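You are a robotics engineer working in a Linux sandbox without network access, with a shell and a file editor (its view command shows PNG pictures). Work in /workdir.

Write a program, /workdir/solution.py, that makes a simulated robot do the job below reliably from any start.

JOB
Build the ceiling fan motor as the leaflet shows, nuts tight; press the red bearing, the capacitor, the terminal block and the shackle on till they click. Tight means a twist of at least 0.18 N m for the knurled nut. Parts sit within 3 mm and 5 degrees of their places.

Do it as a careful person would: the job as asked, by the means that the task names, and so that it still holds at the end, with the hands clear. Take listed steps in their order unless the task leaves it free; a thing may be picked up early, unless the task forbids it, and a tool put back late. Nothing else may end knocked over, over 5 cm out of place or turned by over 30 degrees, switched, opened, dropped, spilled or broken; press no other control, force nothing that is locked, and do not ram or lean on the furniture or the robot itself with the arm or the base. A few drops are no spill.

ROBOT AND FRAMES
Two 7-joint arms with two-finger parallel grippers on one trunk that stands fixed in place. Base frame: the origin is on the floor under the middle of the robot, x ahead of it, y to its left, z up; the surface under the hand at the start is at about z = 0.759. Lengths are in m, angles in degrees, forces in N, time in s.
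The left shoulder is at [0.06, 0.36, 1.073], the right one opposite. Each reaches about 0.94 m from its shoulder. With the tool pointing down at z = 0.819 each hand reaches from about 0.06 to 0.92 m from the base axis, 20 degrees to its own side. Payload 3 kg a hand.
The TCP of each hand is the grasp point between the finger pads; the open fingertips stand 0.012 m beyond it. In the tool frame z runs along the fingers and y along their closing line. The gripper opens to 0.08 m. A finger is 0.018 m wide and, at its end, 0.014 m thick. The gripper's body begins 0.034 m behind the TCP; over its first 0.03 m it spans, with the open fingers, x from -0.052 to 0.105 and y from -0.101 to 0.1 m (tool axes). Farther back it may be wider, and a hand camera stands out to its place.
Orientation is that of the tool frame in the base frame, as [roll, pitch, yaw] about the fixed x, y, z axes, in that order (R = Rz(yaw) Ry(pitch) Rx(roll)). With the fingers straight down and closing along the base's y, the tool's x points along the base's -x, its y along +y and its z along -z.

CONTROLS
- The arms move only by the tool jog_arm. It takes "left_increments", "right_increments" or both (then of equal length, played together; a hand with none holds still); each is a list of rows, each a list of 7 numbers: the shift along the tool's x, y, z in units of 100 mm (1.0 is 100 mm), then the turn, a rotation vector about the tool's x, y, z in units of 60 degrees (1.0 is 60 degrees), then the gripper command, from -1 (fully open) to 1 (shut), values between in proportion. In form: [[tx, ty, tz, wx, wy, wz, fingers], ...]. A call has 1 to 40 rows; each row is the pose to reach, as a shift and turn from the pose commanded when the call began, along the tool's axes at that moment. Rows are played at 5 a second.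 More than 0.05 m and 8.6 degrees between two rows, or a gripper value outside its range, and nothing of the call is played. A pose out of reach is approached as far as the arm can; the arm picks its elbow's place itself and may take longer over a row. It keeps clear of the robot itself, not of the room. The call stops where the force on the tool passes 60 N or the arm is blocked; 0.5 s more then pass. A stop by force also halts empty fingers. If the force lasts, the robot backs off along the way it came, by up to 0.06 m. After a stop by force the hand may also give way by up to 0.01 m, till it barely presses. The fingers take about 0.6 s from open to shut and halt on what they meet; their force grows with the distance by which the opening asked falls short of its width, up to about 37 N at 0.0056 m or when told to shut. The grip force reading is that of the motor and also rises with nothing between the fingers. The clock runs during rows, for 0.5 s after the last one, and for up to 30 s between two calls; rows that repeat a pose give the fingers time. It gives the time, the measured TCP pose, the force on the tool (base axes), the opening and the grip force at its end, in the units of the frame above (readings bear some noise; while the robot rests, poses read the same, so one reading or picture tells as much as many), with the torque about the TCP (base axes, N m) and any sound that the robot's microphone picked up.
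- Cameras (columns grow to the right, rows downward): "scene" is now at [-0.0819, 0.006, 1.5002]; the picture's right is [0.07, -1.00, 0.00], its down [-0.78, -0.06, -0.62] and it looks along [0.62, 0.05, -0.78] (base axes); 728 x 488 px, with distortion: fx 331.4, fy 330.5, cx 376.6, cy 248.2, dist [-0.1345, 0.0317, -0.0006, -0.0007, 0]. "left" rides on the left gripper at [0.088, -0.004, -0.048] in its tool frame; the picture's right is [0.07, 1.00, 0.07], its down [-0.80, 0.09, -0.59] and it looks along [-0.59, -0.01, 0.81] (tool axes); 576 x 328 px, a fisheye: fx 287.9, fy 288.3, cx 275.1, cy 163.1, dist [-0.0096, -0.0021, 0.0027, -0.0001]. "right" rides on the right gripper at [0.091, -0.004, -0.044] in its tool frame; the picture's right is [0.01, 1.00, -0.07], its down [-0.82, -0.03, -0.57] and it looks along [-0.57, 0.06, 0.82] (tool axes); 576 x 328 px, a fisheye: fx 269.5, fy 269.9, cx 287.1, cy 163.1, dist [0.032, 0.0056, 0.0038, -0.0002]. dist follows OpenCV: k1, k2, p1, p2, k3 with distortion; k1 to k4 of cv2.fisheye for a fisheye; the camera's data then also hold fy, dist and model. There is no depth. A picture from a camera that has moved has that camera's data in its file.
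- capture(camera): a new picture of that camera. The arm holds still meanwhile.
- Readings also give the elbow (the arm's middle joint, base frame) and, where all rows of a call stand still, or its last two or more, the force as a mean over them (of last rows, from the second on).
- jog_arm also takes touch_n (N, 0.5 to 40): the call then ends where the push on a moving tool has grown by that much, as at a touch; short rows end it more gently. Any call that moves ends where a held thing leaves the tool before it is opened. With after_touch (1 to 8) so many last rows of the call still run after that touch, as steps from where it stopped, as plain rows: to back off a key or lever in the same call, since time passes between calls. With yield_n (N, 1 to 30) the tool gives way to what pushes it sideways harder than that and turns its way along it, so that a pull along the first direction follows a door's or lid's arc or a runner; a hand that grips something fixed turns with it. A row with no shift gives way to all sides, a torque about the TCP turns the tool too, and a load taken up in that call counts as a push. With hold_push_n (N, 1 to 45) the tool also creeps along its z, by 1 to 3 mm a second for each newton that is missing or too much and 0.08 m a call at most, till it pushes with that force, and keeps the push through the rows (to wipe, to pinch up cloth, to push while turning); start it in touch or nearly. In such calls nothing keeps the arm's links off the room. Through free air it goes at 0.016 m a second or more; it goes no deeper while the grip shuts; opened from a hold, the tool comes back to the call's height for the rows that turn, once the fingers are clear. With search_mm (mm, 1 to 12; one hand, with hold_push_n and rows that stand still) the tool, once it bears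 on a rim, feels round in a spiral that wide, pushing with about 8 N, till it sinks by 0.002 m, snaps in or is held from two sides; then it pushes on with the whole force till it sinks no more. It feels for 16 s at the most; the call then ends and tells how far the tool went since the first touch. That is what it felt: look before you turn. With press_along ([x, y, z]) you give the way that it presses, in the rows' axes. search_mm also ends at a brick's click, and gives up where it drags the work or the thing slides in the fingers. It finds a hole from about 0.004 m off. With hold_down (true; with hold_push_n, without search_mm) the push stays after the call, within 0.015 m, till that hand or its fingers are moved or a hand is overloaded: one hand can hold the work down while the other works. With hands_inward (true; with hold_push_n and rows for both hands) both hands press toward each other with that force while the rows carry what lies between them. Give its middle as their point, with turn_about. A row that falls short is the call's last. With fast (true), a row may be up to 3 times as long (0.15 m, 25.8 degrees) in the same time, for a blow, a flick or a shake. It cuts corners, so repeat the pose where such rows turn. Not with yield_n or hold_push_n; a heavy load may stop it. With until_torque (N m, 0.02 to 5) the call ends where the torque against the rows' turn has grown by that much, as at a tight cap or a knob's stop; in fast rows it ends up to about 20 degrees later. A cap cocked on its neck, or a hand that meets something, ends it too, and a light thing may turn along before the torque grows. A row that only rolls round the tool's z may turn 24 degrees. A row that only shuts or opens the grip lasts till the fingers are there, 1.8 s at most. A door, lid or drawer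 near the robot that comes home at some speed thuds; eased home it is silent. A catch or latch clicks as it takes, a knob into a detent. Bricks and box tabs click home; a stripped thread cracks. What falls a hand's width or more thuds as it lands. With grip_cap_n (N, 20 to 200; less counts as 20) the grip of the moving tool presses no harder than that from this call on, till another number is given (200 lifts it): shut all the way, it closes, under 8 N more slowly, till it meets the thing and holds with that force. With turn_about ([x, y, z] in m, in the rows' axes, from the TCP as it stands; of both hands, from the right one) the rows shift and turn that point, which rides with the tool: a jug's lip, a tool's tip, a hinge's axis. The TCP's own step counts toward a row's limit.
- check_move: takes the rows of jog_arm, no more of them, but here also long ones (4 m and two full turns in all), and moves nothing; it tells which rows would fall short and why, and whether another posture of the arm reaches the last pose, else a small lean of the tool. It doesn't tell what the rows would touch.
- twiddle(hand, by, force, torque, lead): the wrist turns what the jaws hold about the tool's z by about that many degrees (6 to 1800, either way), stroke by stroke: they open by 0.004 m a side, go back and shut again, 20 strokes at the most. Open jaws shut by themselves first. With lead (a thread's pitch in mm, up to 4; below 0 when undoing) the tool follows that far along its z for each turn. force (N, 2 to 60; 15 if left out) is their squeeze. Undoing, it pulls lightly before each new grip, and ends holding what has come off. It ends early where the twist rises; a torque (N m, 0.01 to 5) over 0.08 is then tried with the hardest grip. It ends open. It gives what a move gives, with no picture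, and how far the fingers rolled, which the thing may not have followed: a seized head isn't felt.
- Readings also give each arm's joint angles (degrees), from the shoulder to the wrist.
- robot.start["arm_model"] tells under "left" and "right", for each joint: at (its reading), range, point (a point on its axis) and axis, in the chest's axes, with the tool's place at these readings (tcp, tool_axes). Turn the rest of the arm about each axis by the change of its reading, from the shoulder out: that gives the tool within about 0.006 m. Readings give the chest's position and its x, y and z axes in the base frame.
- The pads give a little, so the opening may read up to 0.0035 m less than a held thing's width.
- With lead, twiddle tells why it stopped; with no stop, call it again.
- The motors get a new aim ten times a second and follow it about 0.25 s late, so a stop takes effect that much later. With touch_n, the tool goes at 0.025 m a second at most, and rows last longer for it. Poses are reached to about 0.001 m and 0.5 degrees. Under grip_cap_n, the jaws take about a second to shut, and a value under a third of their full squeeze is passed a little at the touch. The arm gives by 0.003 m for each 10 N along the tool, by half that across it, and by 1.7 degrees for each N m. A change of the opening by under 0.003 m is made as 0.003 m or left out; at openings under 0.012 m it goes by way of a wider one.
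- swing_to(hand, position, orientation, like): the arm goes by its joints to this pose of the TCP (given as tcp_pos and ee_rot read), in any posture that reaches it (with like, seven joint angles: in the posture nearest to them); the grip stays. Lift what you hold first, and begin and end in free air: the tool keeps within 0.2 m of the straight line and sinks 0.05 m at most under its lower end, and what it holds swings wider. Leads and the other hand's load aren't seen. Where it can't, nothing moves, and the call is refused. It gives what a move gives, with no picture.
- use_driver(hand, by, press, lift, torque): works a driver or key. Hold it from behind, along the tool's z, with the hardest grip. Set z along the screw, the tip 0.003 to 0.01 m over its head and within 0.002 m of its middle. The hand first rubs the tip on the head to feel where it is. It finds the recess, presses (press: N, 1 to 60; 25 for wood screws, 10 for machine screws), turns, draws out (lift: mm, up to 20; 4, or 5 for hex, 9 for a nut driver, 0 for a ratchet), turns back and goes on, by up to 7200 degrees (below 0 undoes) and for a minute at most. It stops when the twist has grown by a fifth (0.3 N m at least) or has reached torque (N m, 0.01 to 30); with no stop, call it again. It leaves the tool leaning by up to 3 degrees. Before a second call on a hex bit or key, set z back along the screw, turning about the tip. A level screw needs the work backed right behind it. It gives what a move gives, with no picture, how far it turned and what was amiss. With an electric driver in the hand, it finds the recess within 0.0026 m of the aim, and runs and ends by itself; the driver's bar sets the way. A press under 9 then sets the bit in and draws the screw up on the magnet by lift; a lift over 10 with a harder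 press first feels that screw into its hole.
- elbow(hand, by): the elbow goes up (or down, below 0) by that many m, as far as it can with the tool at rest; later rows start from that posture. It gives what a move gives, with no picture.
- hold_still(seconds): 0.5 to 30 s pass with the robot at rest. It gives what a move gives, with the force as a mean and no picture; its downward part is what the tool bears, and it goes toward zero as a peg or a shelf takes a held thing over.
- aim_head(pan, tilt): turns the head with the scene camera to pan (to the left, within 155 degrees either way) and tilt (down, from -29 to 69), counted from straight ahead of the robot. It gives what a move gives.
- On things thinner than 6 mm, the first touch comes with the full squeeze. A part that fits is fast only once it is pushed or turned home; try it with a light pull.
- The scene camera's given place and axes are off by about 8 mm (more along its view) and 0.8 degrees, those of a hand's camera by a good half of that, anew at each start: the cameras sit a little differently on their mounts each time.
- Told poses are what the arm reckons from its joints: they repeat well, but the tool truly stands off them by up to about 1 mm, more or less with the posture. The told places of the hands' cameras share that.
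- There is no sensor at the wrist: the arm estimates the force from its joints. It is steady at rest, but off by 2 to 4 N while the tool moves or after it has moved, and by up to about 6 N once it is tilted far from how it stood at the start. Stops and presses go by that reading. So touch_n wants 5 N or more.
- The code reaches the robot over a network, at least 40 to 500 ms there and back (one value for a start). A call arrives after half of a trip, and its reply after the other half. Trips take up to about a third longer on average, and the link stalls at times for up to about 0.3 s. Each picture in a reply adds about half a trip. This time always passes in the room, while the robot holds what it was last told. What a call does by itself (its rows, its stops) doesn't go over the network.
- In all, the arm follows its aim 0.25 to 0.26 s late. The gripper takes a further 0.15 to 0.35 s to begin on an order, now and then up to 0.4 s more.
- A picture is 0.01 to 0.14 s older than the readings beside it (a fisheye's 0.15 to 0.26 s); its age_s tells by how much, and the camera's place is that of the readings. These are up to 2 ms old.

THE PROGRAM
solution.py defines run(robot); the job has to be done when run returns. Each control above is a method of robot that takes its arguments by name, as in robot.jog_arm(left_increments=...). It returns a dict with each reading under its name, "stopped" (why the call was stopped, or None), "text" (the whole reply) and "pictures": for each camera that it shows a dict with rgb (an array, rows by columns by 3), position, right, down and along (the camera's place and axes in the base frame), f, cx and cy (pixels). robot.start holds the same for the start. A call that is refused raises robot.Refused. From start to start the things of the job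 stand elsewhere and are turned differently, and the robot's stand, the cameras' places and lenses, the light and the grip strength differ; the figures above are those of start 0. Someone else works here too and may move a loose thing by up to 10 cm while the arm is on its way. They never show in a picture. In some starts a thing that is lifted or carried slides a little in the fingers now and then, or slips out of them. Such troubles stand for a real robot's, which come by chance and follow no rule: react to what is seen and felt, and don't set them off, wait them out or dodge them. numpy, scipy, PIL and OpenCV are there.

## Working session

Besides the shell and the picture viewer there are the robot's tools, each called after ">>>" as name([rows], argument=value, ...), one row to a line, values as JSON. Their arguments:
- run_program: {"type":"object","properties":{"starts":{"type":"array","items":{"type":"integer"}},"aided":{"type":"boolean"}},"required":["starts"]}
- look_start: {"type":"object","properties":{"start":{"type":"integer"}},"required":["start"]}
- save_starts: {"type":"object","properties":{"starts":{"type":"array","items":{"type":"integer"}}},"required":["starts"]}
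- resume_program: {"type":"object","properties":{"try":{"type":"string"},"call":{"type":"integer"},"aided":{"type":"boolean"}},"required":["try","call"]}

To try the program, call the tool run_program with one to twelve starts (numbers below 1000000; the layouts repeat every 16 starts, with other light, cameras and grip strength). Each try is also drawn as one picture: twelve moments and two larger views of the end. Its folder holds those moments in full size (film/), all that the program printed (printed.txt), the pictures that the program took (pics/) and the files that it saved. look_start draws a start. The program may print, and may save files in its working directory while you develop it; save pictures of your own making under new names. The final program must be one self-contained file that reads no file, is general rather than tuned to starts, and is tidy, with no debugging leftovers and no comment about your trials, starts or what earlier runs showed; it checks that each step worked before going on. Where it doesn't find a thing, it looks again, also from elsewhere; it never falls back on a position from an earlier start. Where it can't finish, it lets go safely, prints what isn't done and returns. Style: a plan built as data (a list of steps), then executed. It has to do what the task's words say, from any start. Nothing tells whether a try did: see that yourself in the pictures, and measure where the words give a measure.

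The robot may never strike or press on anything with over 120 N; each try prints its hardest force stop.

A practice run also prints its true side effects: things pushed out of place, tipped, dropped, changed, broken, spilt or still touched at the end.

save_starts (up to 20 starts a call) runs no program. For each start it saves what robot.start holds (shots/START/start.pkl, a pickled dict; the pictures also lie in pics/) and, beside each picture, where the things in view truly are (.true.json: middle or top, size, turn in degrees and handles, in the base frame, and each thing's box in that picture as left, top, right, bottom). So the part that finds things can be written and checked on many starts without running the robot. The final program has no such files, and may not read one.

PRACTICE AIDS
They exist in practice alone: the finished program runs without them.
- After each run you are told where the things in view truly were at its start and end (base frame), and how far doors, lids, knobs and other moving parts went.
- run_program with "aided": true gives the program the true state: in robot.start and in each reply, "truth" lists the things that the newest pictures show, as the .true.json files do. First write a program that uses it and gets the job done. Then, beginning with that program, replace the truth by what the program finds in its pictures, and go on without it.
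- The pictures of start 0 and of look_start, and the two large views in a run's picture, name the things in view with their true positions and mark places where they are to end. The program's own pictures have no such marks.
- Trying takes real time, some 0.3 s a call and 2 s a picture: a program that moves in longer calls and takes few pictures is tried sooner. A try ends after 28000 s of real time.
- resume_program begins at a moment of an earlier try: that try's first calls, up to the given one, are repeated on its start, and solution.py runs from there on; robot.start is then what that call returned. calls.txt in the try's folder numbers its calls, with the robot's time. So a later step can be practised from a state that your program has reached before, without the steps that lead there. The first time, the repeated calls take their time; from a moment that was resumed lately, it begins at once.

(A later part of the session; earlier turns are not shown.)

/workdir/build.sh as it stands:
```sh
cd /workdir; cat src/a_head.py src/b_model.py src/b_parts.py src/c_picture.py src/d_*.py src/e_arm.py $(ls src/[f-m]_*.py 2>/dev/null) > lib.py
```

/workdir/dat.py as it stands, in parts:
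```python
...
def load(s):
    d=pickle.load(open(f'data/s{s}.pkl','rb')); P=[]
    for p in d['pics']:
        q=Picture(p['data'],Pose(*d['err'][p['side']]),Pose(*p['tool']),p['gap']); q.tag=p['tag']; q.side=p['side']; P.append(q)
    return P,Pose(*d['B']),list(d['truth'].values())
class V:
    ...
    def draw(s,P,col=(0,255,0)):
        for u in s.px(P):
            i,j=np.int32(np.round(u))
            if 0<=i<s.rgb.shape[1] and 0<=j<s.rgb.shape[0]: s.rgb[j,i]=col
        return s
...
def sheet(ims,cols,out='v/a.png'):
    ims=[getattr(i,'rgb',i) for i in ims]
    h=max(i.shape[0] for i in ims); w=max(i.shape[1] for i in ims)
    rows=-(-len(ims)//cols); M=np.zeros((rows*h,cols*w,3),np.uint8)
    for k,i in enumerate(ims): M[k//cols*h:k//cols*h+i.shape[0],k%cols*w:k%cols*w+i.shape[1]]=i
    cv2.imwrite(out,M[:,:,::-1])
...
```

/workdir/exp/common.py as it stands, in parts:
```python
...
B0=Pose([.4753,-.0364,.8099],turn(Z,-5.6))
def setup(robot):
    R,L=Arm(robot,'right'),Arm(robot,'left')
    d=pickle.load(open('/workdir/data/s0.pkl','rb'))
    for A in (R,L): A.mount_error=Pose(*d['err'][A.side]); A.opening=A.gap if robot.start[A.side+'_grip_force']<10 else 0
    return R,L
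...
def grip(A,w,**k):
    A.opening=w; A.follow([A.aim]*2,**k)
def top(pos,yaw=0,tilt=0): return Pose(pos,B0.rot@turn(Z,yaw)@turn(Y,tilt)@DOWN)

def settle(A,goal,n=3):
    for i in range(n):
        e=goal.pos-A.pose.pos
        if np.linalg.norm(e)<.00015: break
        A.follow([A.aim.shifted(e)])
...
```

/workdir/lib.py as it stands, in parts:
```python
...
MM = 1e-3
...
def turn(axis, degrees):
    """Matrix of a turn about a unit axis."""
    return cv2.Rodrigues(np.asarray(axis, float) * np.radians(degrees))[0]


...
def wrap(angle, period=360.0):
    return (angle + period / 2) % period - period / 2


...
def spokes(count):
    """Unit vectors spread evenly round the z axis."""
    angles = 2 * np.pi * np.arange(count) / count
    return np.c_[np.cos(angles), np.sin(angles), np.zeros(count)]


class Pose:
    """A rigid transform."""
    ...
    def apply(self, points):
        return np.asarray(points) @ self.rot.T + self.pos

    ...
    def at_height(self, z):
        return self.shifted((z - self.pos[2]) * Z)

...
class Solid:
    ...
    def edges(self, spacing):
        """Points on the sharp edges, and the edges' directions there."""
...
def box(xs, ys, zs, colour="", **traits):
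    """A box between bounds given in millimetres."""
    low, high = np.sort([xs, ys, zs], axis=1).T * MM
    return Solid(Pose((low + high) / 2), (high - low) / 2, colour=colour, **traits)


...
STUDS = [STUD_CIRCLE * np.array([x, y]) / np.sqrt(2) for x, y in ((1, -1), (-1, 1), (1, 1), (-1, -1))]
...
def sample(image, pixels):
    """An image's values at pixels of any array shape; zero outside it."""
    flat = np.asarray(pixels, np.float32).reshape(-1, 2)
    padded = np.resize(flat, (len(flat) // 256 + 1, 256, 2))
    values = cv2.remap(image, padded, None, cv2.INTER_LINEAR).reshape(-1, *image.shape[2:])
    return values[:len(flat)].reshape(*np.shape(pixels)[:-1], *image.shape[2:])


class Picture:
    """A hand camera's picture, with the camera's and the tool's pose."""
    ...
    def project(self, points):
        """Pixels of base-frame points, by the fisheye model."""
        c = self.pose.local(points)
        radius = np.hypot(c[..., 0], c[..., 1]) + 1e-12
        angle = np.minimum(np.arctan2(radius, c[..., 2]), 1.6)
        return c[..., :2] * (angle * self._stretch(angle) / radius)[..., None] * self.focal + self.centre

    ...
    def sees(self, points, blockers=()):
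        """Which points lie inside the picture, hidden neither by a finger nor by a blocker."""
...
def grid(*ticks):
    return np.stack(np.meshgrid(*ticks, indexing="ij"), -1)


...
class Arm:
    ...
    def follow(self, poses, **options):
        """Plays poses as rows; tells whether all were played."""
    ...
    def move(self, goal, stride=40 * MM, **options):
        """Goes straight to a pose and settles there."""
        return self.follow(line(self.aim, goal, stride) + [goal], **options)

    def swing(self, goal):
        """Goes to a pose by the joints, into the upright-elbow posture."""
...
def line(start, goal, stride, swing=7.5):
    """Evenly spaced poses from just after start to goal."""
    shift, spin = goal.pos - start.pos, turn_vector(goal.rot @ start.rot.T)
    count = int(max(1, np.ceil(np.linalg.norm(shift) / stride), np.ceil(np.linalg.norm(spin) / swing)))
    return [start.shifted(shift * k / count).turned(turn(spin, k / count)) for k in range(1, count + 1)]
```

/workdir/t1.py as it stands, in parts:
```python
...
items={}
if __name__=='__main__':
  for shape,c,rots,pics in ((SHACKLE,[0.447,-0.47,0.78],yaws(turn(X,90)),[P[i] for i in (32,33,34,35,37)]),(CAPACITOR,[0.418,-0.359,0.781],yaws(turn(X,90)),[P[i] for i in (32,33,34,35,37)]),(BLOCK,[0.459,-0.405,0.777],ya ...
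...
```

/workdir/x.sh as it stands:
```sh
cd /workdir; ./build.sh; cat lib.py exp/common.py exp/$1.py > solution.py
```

```bash
cd /workdir && cut -c1-130 runs/018_start0/printed.txt | head -32
```

```text
washer [567.8 160.6 776. ] 0.5 0.0 [0.66]
washer t375.2 [568.5 160.3 784.6] F [0.8 0.2 0.2] T [ 0.01  0.07 -0.01] gap16.6 gf 36.8  []
touch t388.3 [ 533.9 -108.1  837. ] F [ 0.4 -0.4  1.5] T [0.06 0.08 0.07] gap15.8 gf 36.9 stopped in row 14 (left hand): the force
washer [556.8 118.5 776. ] 2.8 0.0 [0.63]
washer t412.0 [557.8 119.  787.4] F [ 2.6  9.5 24.5] T [-2.68  0.5   0.02] gap15.8 gf 37.2  []
touch t422.5 [546.1  22.  846.9] F [1.5 0.6 1. ] T [0.06 0.2  0.08] gap15.8 gf 37.5 stopped in row 5 (left hand): the force on the
washer [510.2 120.7 776. ] -0.5 0.0 [0.65]
washer t448.6 [511.1 121.2 785.8] F [ 1.9  4.2 12.8] T [-1.29  0.26  0.06] gap16.6 gf 37.1  []
touch t463.1 [404.9 -94.8 830. ] F [ 0.3  0.1 -0.7] T [0.04 0.1  0.12] gap16.6 gf 37.3 stopped in row 22 (left hand): the force on
nut [410.2 229.6 768. ] 0.0 0.0 [0.]
nut t487.9 [410.  230.4 789.7] F [0.7 0.6 0.9] T [0.01 0.05 0.06] gap0.0 gf 28.9  []
touch t502.3 [ 534.7 -107.5  848.4] F [ 1.  -0.6  0.2] T [ 0.04  0.09 -0.02] gap0.0 gf 27.8 stopped in row 17 (left hand): the for
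nut [367.5 192.5 768. ] 0.8 0.0 [0.48]
nut t527.9 [367.1 192.8 791.2] F [1.2 0.7 0.1] T [-0.06  0.05 -0.03] gap24.5 gf 36.8  []
touch t540.7 [416.5  35.1 849.1] F [ 1.5  0.9 -0.6] T [-0.07  0.21  0.11] gap24.5 gf 37.2 stopped in row 14 (left hand): the force
nut [356.1 125.7 768. ] -0.7 0.0 [0.59]
nut t563.1 [356.  125.6 790.6] F [1.  0.1 0. ] T [0.08 0.11 0.09] gap24.8 gf 37.0  []
touch t579.4 [546.4  21.6 848.3] F [1.8 0.8 1.3] T [0.03 0.22 0.07] gap24.8 gf 36.5 stopped in row 14 (left hand): the force on th
nut [368.9 151.5 768. ] -0.4 0.0 [0.53]
nut t605.0 [368.7 151.3 791. ] F [2.  0.7 0.3] T [0.07 0.19 0.01] gap24.5 gf 37.3  []
touch t617.7 [404.3 -94.4 849.1] F [-0.5  0.8  1.3] T [0.01 0.   0.06] gap24.5 gf 36.8 stopped in row 13 (left hand): the force on
 ver -6 [0.812, 0.85] nut -127 [0.826, 0.849] nut -4 [0.826, 0.849] nut -98 [0.826, 0.849]
0 747 False 0.23 False  ver -6 [0.812, 0.85] nut -127 [0.826, 0.849] nut -4 [0.826, 0.849] nut -98 [0.826, 0.849]
1 1703 True -0.17 False  ver -6 [0.812, 0.85] nut -127 [0.826, 0.849] nut 94 [0.821, 0.844] nut -98 [0.826, 0.849]
2 1702 True -0.16 False  ver -6 [0.812, 0.85] nut -27 [0.821, 0.844] nut 94 [0.821, 0.844] nut -98 [0.826, 0.849]
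3 1702 True 0.24 False  ver -6 [0.812, 0.85] nut -27 [0.821, 0.844] nut 94 [0.821, 0.844] nut 2 [0.821, 0.844]
0 761 False 0.21 False  ver -6 [0.812, 0.85] nut -27 [0.821, 0.844] nut 95 [0.821, 0.844] nut 2 [0.821, 0.844]
1 1803 True -0.23 False  ver -5 [0.812, 0.85] nut -27 [0.821, 0.844] nut -6 [0.821, 0.844] nut 2 [0.821, 0.844]
2 1802 True -0.22 False  ver -5 [0.812, 0.85] nut -127 [0.821, 0.844] nut -6 [0.821, 0.844] nut 2 [0.821, 0.844]
3 1802 True 0.18 False  ver -6 [0.812, 0.85] nut -127 [0.821, 0.844] nut -6 [0.821, 0.844] nut -98 [0.821, 0.844]
0 813 False 0.16 False  ver -6 [0.812, 0.85] nut -127 [0.821, 0.844] nut -6 [0.821, 0.844] nut -98 [0.821, 0.844]
1 1903 True -0.12 False  ver -6 [0.812, 0.85] nut -127 [0.821, 0.844] nut -107 [0.82, 0.843] nut -98 [0.821, 0.844]
```

```bash
cd /workdir && tail -1 runs/018_start0/calls.txt; cat > exp/e11.py <<'EOF'
def run(robot):
    R,L=setup(robot)
    S=[B0.apply([*s*MM,0]) for s in STUDS]
    A=L
    def at(a): return top(S[1]+Z*(.0098+.0225),-45+50-a)
    grip(A,.034); A.swing(at(0).at_height(.96)); A.move(at(0),15*MM); settle(A,at(0))
    for step,tq in ((2,.3),(2,.4),(2,.5),(2,.6),(5,.5),(5,.6),(5,.7),(20,.5),(20,.6),(20,.7),(20,.9)):
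        A.opening=0; A.follow([A.aim]); y=A.pose.yaw
        ok=A.follow([at(a) for a in np.arange(60,0,-step)[::-1]],until_torque=tq)
        print(step,tq,ok,round(wrap(y-A.pose.yaw)),A.torque[2],'heard' in A.reply['text'])
        A.opening=.034; A.follow([A.aim]+line(A.aim,at(0),1,8))
    A.move(A.aim.at_height(.96)); grip(A,0)
    for x,ys in ((0,(40,60,80,90,95,100,104,108)),(15,(40,80,95,102)),(-15,(40,80,95,102)),(22,(40,80,95)),(-22,(40,80,95)),(27,(40,90)),(-27,(40,90)),(-40,(0,25,40,55,70,-25,-40,-55,-70)),(0,(-80,-90,-95,-100,-104,-108))):
        out=[]
        for y in ys:
            r=top([0,0,0]).rot; g=Pose(B0.pos-r@[x*MM,y*MM,0],r)
            A.move(g.at_height(.925)); A.move(g.at_height(.876)); A.move(g.at_height(.852),1*MM,touch_n=6)
            out.append((y,round(906-A.pose.pos[2]*1000,1) if A.stopped else None)); A.move(A.aim.at_height(.925))
        print(x,out)
EOF
./x.sh e11
```

```text
893 1682.6 s swing_to
```

>>> resume_program(try="018_start0", call=893, aided=true)

```text
start 0: the program ran to its end; ended at 2134 s after 207 calls; force stops 0; side effects: none; picture: runs/019_start0/film.png
truly, at the start (base frame, m): rotor ring middle [0.569, -0.259, 0.776], turned -96.0 degrees; rewound stator middle [0.555, -0.429, 0.828], turned -96.0 degrees; brass spacer middle [0.443, -0.31, 0.773], turned -96.0 degrees; blue sealed bearing middle [0.449, -0.255, 0.773], turned -96.0 degrees; upper motor cover middle [0.51, 0.423, 0.787], turned -36.0 degrees; red fibre washer middle [0.567, 0.161, 0.777], turned 171.0 degrees; red fibre washer middle [0.557, 0.118, 0.777], turned -160.0 degrees; red fibre washer middle [0.52, 0.168, 0.777], turned 171.0 degrees; red fibre washer middle [0.51, 0.12, 0.777], turned -15.0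 degrees; black nylon collar middle [0.357, -0.503, 0.771], turned -64.0 degrees; capacitor carrier middle [0.377, -0.243, 0.786], turned -96.0 degrees; red sealed bearing middle [0.455, -0.195, 0.773], turned -96.0 degrees; knurled nut middle [0.409, 0.229, 0.779], turned 176.0 degrees; knurled nut middle [0.355, 0.126, 0.779], turned 67.0 degrees; knurled nut middle [0.367, 0.192, 0.779], turned -47.0 degrees; knurled nut middle [0.368, 0.151, 0.779], turned -144.0 degrees
truly, at the end (base frame, m): rewound stator middle [0.475, -0.036, 0.847], turned -96.0 degrees; upper motor cover middle [0.475, -0.036, 0.831], turned -6.0 degrees; red fibre washer middle [0.534, -0.107, 0.819], turned 174.0 degrees; red fibre washer middle [0.64, 0.115, 0.767], turned -115.0 degrees; red fibre washer middle [0.417, 0.035, 0.819], turned 123.0 degrees; red fibre washer middle [0.404, -0.094, 0.819], turned 29.0 degrees; black nylon collar middle [0.357, -0.503, 0.771], turned -64.0 degrees; capacitor carrier middle [0.376, -0.243, 0.786], turned -96.0 degrees; knurled nut middle [0.402, 0.136, 0.779], turned 179.0 degrees; knurled nut middle [0.546, 0.022, 0.831], turned -8.0 degrees; knurled nut middle [0.417, 0.035, 0.831], turned -40.0 degrees; knurled nut middle [0.404, -0.095, 0.831], turned -107.0 degrees; can capacitor middle [0.422, -0.363, 0.782], turned -41.0 degrees; terminal block middle [0.459, -0.405, 0.777], turned -152.0 degrees; hanging shackle middle [0.446, -0.47, 0.78], turned -156.0 degrees; lower motor cover middle [0.475, -0.036, 0.806], turned -96.0 degrees
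2 0.3 False 20 -0.13 False
2 0.4 True 60 0.25 False
2 0.5 True 60 0.09 False
2 0.6 False 25 0.22 False
5 0.5 True 60 0.07 False
5 0.6 True 59 0.27 False
5 0.7 True 60 0.3 False
20 0.5 True 60 0.18 False
20 0.6 True 59 0.22 False
20 0.7 True 60 0.32 False
20 0.9 True 60 0.2 False
0 [(40, np.float64(34.1)), (60, np.float64(34.3)), (80, np.float64(34.4)), (90, np.float64(34.1)), (95, np.float64(34.2)), (100, np.float64(37.1)), (104, np.float64(42.2)), (108, None)]
15 [(40, np.float64(33.9)), (80, np.float64(34.5)), (95, np.float64(35.0)), (102, np.float64(44.2))]
-15 [(40, np.float64(33.6)), (80, np.float64(34.3)), (95, np.float64(34.1)), (102, np.float64(40.9))]
22 [(40, np.float64(38.3)), (80, np.float64(38.2)), (95, np.float64(51.4))]
-22 [(40, np.float64(37.3)), (80, np.float64(35.1)), (95, np.float64(37.0))]
27 [(40, None), (90, None)]
-27 [(40, None), (90, None)]
-40 [(0, np.float64(44.5)), (25, None), (40, None), (55, None), (70, None), (-25, None), (-40, None), (-55, None), (-70, None)]
0 [(-80, np.float64(34.3)), (-90, np.float64(34.5)), (-95, np.float64(34.2)), (-100, np.float64(37.6)), (-104, np.float64(40.8)), (-108, None)]
```

>>> save_starts(starts=[16,32,17,18,34,21])

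```text
shots/16: start.pkl, pics/000_scene.true.json, pics/000_right.true.json, pics/000_left.true.json
shots/32: start.pkl, pics/000_scene.true.json, pics/000_right.true.json, pics/000_left.true.json
shots/17: start.pkl, pics/000_scene.true.json, pics/000_right.true.json, pics/000_left.true.json
shots/18: start.pkl, pics/000_scene.true.json, pics/000_right.true.json, pics/000_left.true.json
shots/34: start.pkl, pics/000_scene.true.json, pics/000_right.true.json, pics/000_left.true.json
shots/21: start.pkl, pics/000_scene.true.json, pics/000_right.true.json, pics/000_left.true.json
```

```bash
cd /workdir && python - <<'EOF'
import json
for grp in ((0,16,32),(2,18,34),(5,21)):
    for s in grp:
        d={}
        for c in ('scene','right','left'):
            j=json.load(open(f'shots/{s}/pics/000_{c}.true.json'))
            j=j if isinstance(j,list) else j.get('things',j)
            for t in j: d[(t['name'],tuple(t['centre']))]=t
        print(s,[(k[0][-6:],[round(v*1000) for v in t['centre']],round(t['size'][0]*1000),int(t['yaw']),t['tilt']) for k,t in sorted(d.items()) if any(n in k[0] for n in ('rotor','collar','can ','nut','upper','shackle','block'))])
EOF
```

```text
0 [('collar', [357, -503, 771], 32, -64, 21), ('ed nut', [355, 126, 779], 26, 67, 0), ('ed nut', [367, 192, 779], 26, -47, 0), ('ed nut', [368, 151, 779], 26, -144, 0), ('ed nut', [409, 229, 779], 26, 176, 0), ('r ring', [569, -259, 776], 152, -96, 0), (' cover', [510, 423, 787], 206, -36, 0)]
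16 [('collar', [358, -503, 771], 32, -64, 21), ('ed nut', [355, 126, 779], 26, 67, 0), ('ed nut', [367, 192, 779], 26, -47, 0), ('ed nut', [368, 151, 779], 26, -144, 0), ('ed nut', [409, 230, 779], 26, 176, 0), ('r ring', [569, -258, 776], 152, -96, 0), (' cover', [510, 423, 787], 206, -36, 0)]
32 [('collar', [358, -503, 771], 32, -64, 21), ('ed nut', [355, 126, 779], 26, 67, 0), ('ed nut', [367, 192, 779], 26, -47, 0), ('ed nut', [368, 151, 779], 26, -144, 0), ('ed nut', [409, 230, 779], 26, 176, 0), ('r ring', [569, -258, 776], 152, -96, 0), (' cover', [510, 423, 787], 206, -36, 0)]
2 [('collar', [446, -352, 775], 32, -88, 0), ('ed nut', [377, 45, 770], 26, -76, 0), ('ed nut', [394, 178, 779], 26, 98, 0), ('ed nut', [413, 230, 779], 26, -124, 0), ('ed nut', [475, 215, 779], 26, 100, 0), ('r ring', [644, -185, 776], 152, -86, 0), (' cover', [479, 397, 787], 206, 138, 0)]
18 [('collar', [446, -351, 775], 32, -88, 0), ('ed nut', [377, 45, 770], 26, -76, 0), ('ed nut', [393, 178, 779], 26, 98, 0), ('ed nut', [413, 230, 779], 26, -124, 0), ('ed nut', [475, 215, 779], 26, 100, 0), ('r ring', [644, -184, 776], 152, -86, 0), (' cover', [479, 397, 787], 206, 138, 0)]
34 [('collar', [446, -352, 775], 32, -88, 0), ('ed nut', [377, 45, 770], 26, -76, 0), ('ed nut', [394, 178, 779], 26, 98, 0), ('ed nut', [413, 230, 779], 26, -124, 0), ('ed nut', [475, 215, 779], 26, 100, 0), ('r ring', [644, -185, 776], 152, -86, 0), (' cover', [479, 397, 787], 206, 138, 0)]
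5 [('collar', [497, -508, 767], 32, -103, 0), ('ed nut', [425, 130, 762], 26, 76, 0), ('ed nut', [427, -33, 762], 26, 93, 0), ('ed nut', [431, 51, 762], 26, 91, 0), ('ed nut', [538, 129, 771], 26, -110, 0), ('r ring', [674, -283, 768], 152, -90, 0), (' cover', [547, 272, 778], 206, 56, 0)]
21 [('collar', [498, -508, 767], 32, -103, 0), ('ed nut', [425, 130, 762], 26, 76, 0), ('ed nut', [427, -33, 762], 26, 93, 0), ('ed nut', [431, 51, 762], 26, 91, 0), ('ed nut', [538, 129, 771], 26, -110, 0), ('r ring', [674, -283, 768], 152, -90, 0), (' cover', [547, 272, 778], 206, 56, 0)]
```

```bash
cd /workdir
cat > exp/e12.py <<'EOF'
def run(robot):
    R,L=setup(robot); A=L
    A.swing(top(B0.pos).at_height(.97)); grip(A,0); out=[]
    A.move(top(B0.apply([-.04,0,.15])))
    for r in (24,27,32,40,48,56,62,66,70,73,76,78,80,83):
        g=top(B0.apply([-(r+9)*MM,0,0]),0); 
        if r<60: g=top(B0.apply([-(r+9)*MM,0,0]),-180)
        if r in (24,62): A.move(A.aim.at_height(.97)); A.swing(g.at_height(.97))
        A.move(g.at_height(.856),5*MM,touch_n=8); settle(A,g.at_height(.856)); A.move(A.aim.at_height(.825),1*MM,touch_n=6)
        out.append((r,float(round(A.pose.pos[2]*1000-12-812,1)),A.torque[:2].tolist())); A.move(A.aim.at_height(.856))
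    print(out); A.move(A.aim.at_height(.97))
EOF
./x.sh e12; cat > wb.py <<'EOF'
from dat import *
def col(P,pts):
    o=[]
    for p in P:
        s=p.sees(pts)
        if s.mean()>.7: o.append(np.median(sample(p.rgb,p.project(pts[s])),0))
    return np.array(o,float)
def ch(c): c=np.log(c+1); return np.median(np.c_[c[:,0]-c[:,1],c[:,2]-c[:,1]],0)
rows=[]
for s in range(16):
    P,B,T=load(s)
    for side in ('right','left'):
        Q=[p for p in P if p.side==side and p.tag=='cal']
        seat=col(Q,B.apply(spokes(24)*.021-Z*.0194)); fl=col(Q,B.apply(spokes(30)*.085)); wood=col(Q,B.apply(grid(np.arange(-.03,.1,.01),[-.14,-.135],[-.042]).reshape(-1,3)))
        rot=col(Q,B.apply(spokes(30)*.07+[.1165,-.2113,-.026]))
        fin=[]
        for p in Q:
            pts=p.tool.apply(np.array([[.0095,y,z] for y in (-.056,-.054,.054,.056) for z in (-.014,-.012)])); fin.append(np.median(sample(p.rgb,p.project(pts)),0))
        rows.append([ch(seat),ch(fl),ch(wood),ch(rot),ch(np.array(fin,float))])
        print(s,side[0],np.round(np.ravel(rows[-1]),2),np.median(seat,0),np.median(wood,0))
r=np.array(rows)
for i in range(5): print(i,[np.round((r[:,j]-r[:,i]).std(0),3).tolist() for j in range(5)])
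EOF
python wb.py
```

```text
0 r [ 0.08  0.01  0.55 -0.27  0.35 -0.35  0.12  0.    0.12 -0.  ] [174.75 161.75 162.75] [118.   82.5  58. ]
0 l [-0.06 -0.    0.41 -0.27  0.22 -0.34 -0.02 -0.02 -0.04 -0.01] [183.   193.25 192.75] [114.   91.5  65.5]
1 r [-0.05 -0.12  0.37 -0.57  0.26 -0.59  0.   -0.14  0.01 -0.11] [148.75 156.   138.5 ] [82. 63. 35.]
1 l [ 0.03 -0.03  0.49 -0.36  0.36 -0.4   0.09 -0.03  0.08 -0.04] [165.25 160.75 156.5 ] [99.5 69.  46. ]
2 r [-0.01  0.01  0.31 -0.21  0.23 -0.28  0.    0.01  0.    0.  ] [159.75 161.75 163.75] [109.   86.5  64.5]
2 l [ 0.03  0.01  0.36 -0.28  0.28 -0.34  0.03 -0.    0.03 -0.  ] [151.25 146.   146.  ] [125.5  95.   66. ]
3 r [-0.09  0.01  0.28 -0.26  0.14 -0.38 -0.08 -0.   -0.05 -0.03] [121.   133.   133.75] [87.5 76.  51.5]
3 l [-0.07 -0.04  0.28 -0.31  0.14 -0.43 -0.07 -0.07 -0.06 -0.08] [117. 127. 122.] [103.   89.5  56. ]
4 r [-0.02 -0.06  0.44 -0.4   0.17 -0.53 -0.01 -0.06 -0.   -0.08] [160.  164.  156.5] [93. 79. 46.]
4 l [ 0.1  -0.03  0.46 -0.34  0.22 -0.46  0.05 -0.02  0.04 -0.  ] [109.25 101.25  99.  ] [85.   67.75 42.  ]
5 r [-0.01  0.04  0.43 -0.24  0.24 -0.36  0.02  0.01  0.05 -0.  ] [128.25 129.75 135.75] [97.5 78.  54. ]
5 l [-0.06  0.06  0.4  -0.21  0.18 -0.4  -0.05  0.02 -0.08  0.03] [ 93.   95.5 101.5] [104.5   87.25  57.5 ]
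6 r [-0.06 -0.06  0.26 -0.34  0.18 -0.41 -0.05 -0.08 -0.03 -0.09] [198.75 216.25 202.75] [127.5 107.5  71.5]
6 l [-0.04  0.04  0.28 -0.27  0.19 -0.26 -0.01  0.02 -0.02  0.02] [184.   192.25 198.75] [120.5  99.5  75.5]
7 r [ 0.08  0.01  0.46 -0.35  0.33 -0.42  0.11  0.    0.13 -0.01] [168.75 155.75 158.  ] [144.5 104.   68.5]
7 l [-0.06  0.03  0.43 -0.39  0.23 -0.41 -0.02  0.03 -0.03  0.02] [153.75 163.75 169.  ] [126. 100.  67.]
8 r [-0.08  0.01  0.34 -0.27  0.21 -0.33 -0.03 -0.02 -0.04 -0.02] [139.75 151.5  152.25] [82. 66. 47.]
8 l [ 0.06  0.06  0.44 -0.28  0.3  -0.32  0.08  0.05  0.08  0.03] [150.5  141.75 150.75] [96.  71.  51.5]
9 r [-0.01 -0.01  0.39 -0.16  0.19 -0.43  0.02 -0.01  0.02 -0.02] [172.25 175.75 173.75] [100.5  84.   53.5]
9 l [-0.03 -0.03  0.45 -0.13  0.23 -0.42  0.01 -0.04 -0.01 -0.04] [145.25 148.25 143.75] [108.75  87.25  56.75]
10 r [ 0.04 -0.03  0.59 -0.29  0.32 -0.5   0.08 -0.07  0.1  -0.06] [127.75 123.25 118.5 ] [117.5  85.5  51.5]
10 l [ 0.01 -0.01  0.59 -0.34  0.25 -0.6  -0.01 -0.02 -0.01 -0.04] [98.   98.25 97.  ] [102.5  76.5  43. ]
11 r [-0.09  0.01  0.32 -0.19  0.17 -0.27 -0.09  0.01 -0.09 -0.01] [117.75 129.75 130.  ] [97.5 83.5 63.5]
11 l [-0.02 -0.05  0.44 -0.36  0.22 -0.38 -0.04 -0.06 -0.04 -0.07] [115.   116.25 110.75] [96.  75.5 52. ]
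12 r [ 0.06  0.03  0.53 -0.06  0.32 -0.33  0.09  0.    0.1   0.01] [170.75 159.5  165.  ] [96.5 70.5 52. ]
12 l [ 0.1   0.02  0.58 -0.12  0.36 -0.37  0.12 -0.01  0.1  -0.  ] [176.75 160.5  162.5 ] [110.5  75.5  52. ]
13 r [ 0.04 -0.12  0.41 -0.29  0.26 -0.45  0.05 -0.15  0.06 -0.17] [127.25 123.25 109.  ] [119.   91.5  57.5]
13 l [-0.01 -0.1   0.39 -0.27  0.19 -0.41 -0.01 -0.12 -0.02 -0.13] [119.25 120.   108.25] [113.5  94.5  62. ]
14 r [-0.04 -0.06  0.42 -0.32  0.2  -0.32 -0.02 -0.08  0.04 -0.09] [133.25 139.5  132.25] [101.75  83.    60.5 ]
14 l [-0.05 -0.05  0.41 -0.5   0.19 -0.37 -0.02 -0.08 -0.04 -0.08] [137.25 145.   138.5 ] [118.5  98.5  67.5]
15 r [-0.06  0.11  0.44 -0.08  0.2  -0.21 -0.02  0.09 -0.    0.09] [148.5  158.   175.25] [119.  97.  78.]
15 l [ 0.07  0.01  0.51 -0.16  0.32 -0.28  0.1  -0.    0.09  0.  ] [183.  174.5 176. ] [140.   101.5   76.75]
0 [[0.0, 0.0], [0.064, 0.09], [0.037, 0.071], [0.021, 0.012], [0.027, 0.014]]
1 [[0.064, 0.09], [0.0, 0.0], [0.062, 0.093], [0.063, 0.091], [0.066, 0.092]]
2 [[0.037, 0.071], [0.062, 0.093], [0.0, 0.0], [0.026, 0.072], [0.032, 0.074]]
3 [[0.021, 0.012], [0.063, 0.091], [0.026, 0.072], [0.0, 0.0], [0.017, 0.012]]
4 [[0.027, 0.014], [0.066, 0.092], [0.032, 0.074], [0.017, 0.012], [0.0, 0.0]]
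```

>>> resume_program(try="013_start0", call=203, aided=true)

```text
start 0: the program ran to its end; ended at 527 s after 88 calls; force stops 0; side effects: none; picture: runs/021_start0/film.png
truly, at the start (base frame, m): rotor ring middle [0.569, -0.259, 0.776], turned -96.0 degrees; rewound stator middle [0.555, -0.429, 0.828], turned -96.0 degrees; brass spacer middle [0.443, -0.31, 0.773], turned -96.0 degrees; blue sealed bearing middle [0.449, -0.255, 0.773], turned -96.0 degrees; upper motor cover middle [0.51, 0.423, 0.787], turned -36.0 degrees; red fibre washer middle [0.567, 0.161, 0.777], turned 171.0 degrees; red fibre washer middle [0.557, 0.118, 0.777], turned -160.0 degrees; red fibre washer middle [0.52, 0.168, 0.777], turned 171.0 degrees; red fibre washer middle [0.51, 0.12, 0.777], turned -15.0 degrees; black nylon collar middle [0.357, -0.503, 0.771], turned -64.0 degrees; capacitor carrier middle [0.377, -0.243, 0.786], turned -96.0 degrees; red sealed bearing middle [0.455, -0.195, 0.773], turned -96.0 degrees; knurled nut middle [0.409, 0.229, 0.779], turned 176.0 degrees; knurled nut middle [0.355, 0.126, 0.779], turned 67.0 degrees; knurled nut middle [0.367, 0.192, 0.779], turned -47.0 degrees; knurled nut middle [0.368, 0.151, 0.779], turned -144.0 degrees
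truly, at the end (base frame, m): rewound stator middle [0.475, -0.036, 0.847], turned -95.0 degrees; blue sealed bearing middle [0.476, -0.036, 0.833], turned -102.0 degrees; upper motor cover middle [0.476, -0.037, 0.831], turned -5.0 degrees; red fibre washer middle [0.568, 0.161, 0.777], turned 171.0 degrees; red fibre washer middle [0.557, 0.119, 0.777], turned -160.0 degrees; red fibre washer middle [0.417, 0.035, 0.819], turned 126.0 degrees; black nylon collar middle [0.357, -0.503, 0.771], turned -64.0 degrees; capacitor carrier middle [0.376, -0.243, 0.786], turned -96.0 degrees; knurled nut middle [0.409, 0.23, 0.779], turned 176.0 degrees; knurled nut middle [0.355, 0.126, 0.779], turned 67.0 degrees; knurled nut middle [0.367, 0.192, 0.779], turned -47.0 degrees; knurled nut middle [0.368, 0.151, 0.779], turned -144.0 degrees; can capacitor middle [0.422, -0.363, 0.782], turned -41.0 degrees; terminal block middle [0.459, -0.405, 0.777], turned -152.0 degrees; hanging shackle middle [0.446, -0.47, 0.78], turned -156.0 degrees; lower motor cover middle [0.475, -0.036, 0.806], turned -96.0 degrees
[(24, 18.1, [-0.07, 0.11]), (27, 18.0, [-0.03, 0.03]), (32, 18.3, [0.09, 0.12]), (40, 18.1, [0.0, 0.13]), (48, 18.2, [-0.05, 0.05]), (56, 18.2, [0.02, 0.04]), (62, 18.3, [-0.03, 0.08]), (66, 18.2, [0.02, 0.18]), (70, 15.5, [-0.11, 0.15]), (73, 12.5, [0.2, 0.12]), (76, 9.6, [0.04, 0.12]), (78, 7.6, [0.08, 0.1]), (80, 6.1, [-0.21, 0.03]), (83, 6.2, [0.03, 0.21])]
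```

```bash
cd /workdir
cat > t3.py <<'EOF'
from dat import *
import json
def pic(run,name,gap=.08):
    f=f'runs/{run}/pics/{name}'; j=json.load(open(f+'.json')); j['rgb']=cv2.imread(f+'.png')[:,:,::-1]
    d=pickle.load(open('data/s0.pkl','rb')); return Picture(j,Pose(*d['err'][name.split('_')[1]]),Pose([0,0,3]),gap)
if __name__=='__main__':
  ims=[]
  def ring(c,r,z,n=60): return np.array(c)*MM+spokes(n)*r*MM+z*MM*Z
  c=[511,422.7,768]
  for n in ('167_left','169_left'):
    p=pic('012_start0',n); v=V(p,np.array(c)*MM+Z*.03,.04,420,1.4)
    for r,z in ((8.3,38),(20,38),(23.5,35),(23.5,22)): v.draw(ring(c,r,z))
    ims.append(v)
  v=V(p,np.array(c)*MM+[-.06,0,.01],.06,420,1.4)
  for r,z in ((48,20),(58,19),(67,18),(79,6),(103,6),(103,0)): v.draw(ring(c,r,z,150))
  ims.append(v)
  c=[409.7,229.4,768]
  for n in ('245_left','248_left'):
    v=V(pic('013_start0',n),np.array(c)*MM+Z*.012,.022,420,1.4)
    for r,z in ((12.8,23),(12.8,11),(7,0),(3,23)): v.draw(ring(c,r,z))
    ims.append(v)
  c=[417.6,34.3,838.5]; v=V(pic('013_start0','262_left'),np.array(c)*MM+Z*.012,.022,420,1.4)
  for r,z in ((12.8,23),(12.8,11),(7,0),(3,23)): v.draw(ring(c,r,z))
  ims.append(v)
  c=[475.5,-36.4,786.6]; p=pic('009_start0','099_right')
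  for h,zc in ((.07,.03),(.02,.11)):
    v=V(p,np.array(c)*MM+Z*zc,h,420,1.4)
    for r,z in ((63.3,30.5),(63.3,18),(46,33),(34,33),(7,30.5),(7,117),(5.5,119.5)): v.draw(ring(c,r,z,100))
    ims.append(v)
  c=[520.8,168.5,776];v=V(pic('012_start0','194_left'),np.array(c)*MM,.022,420,1.4)
  for r,z in ((9,2),(3.5,2)): v.draw(ring(c,r,z,30))
  v.draw(Pose(np.array(c)*MM,turn(Z,-5.6)).apply(box((-17,17),(-3.5,3.5),(-8,0)).edges(.001)[0]))
  ims.append(v)
  sheet(ims,3)
EOF
python t3.py
```

```text
(no output)
```

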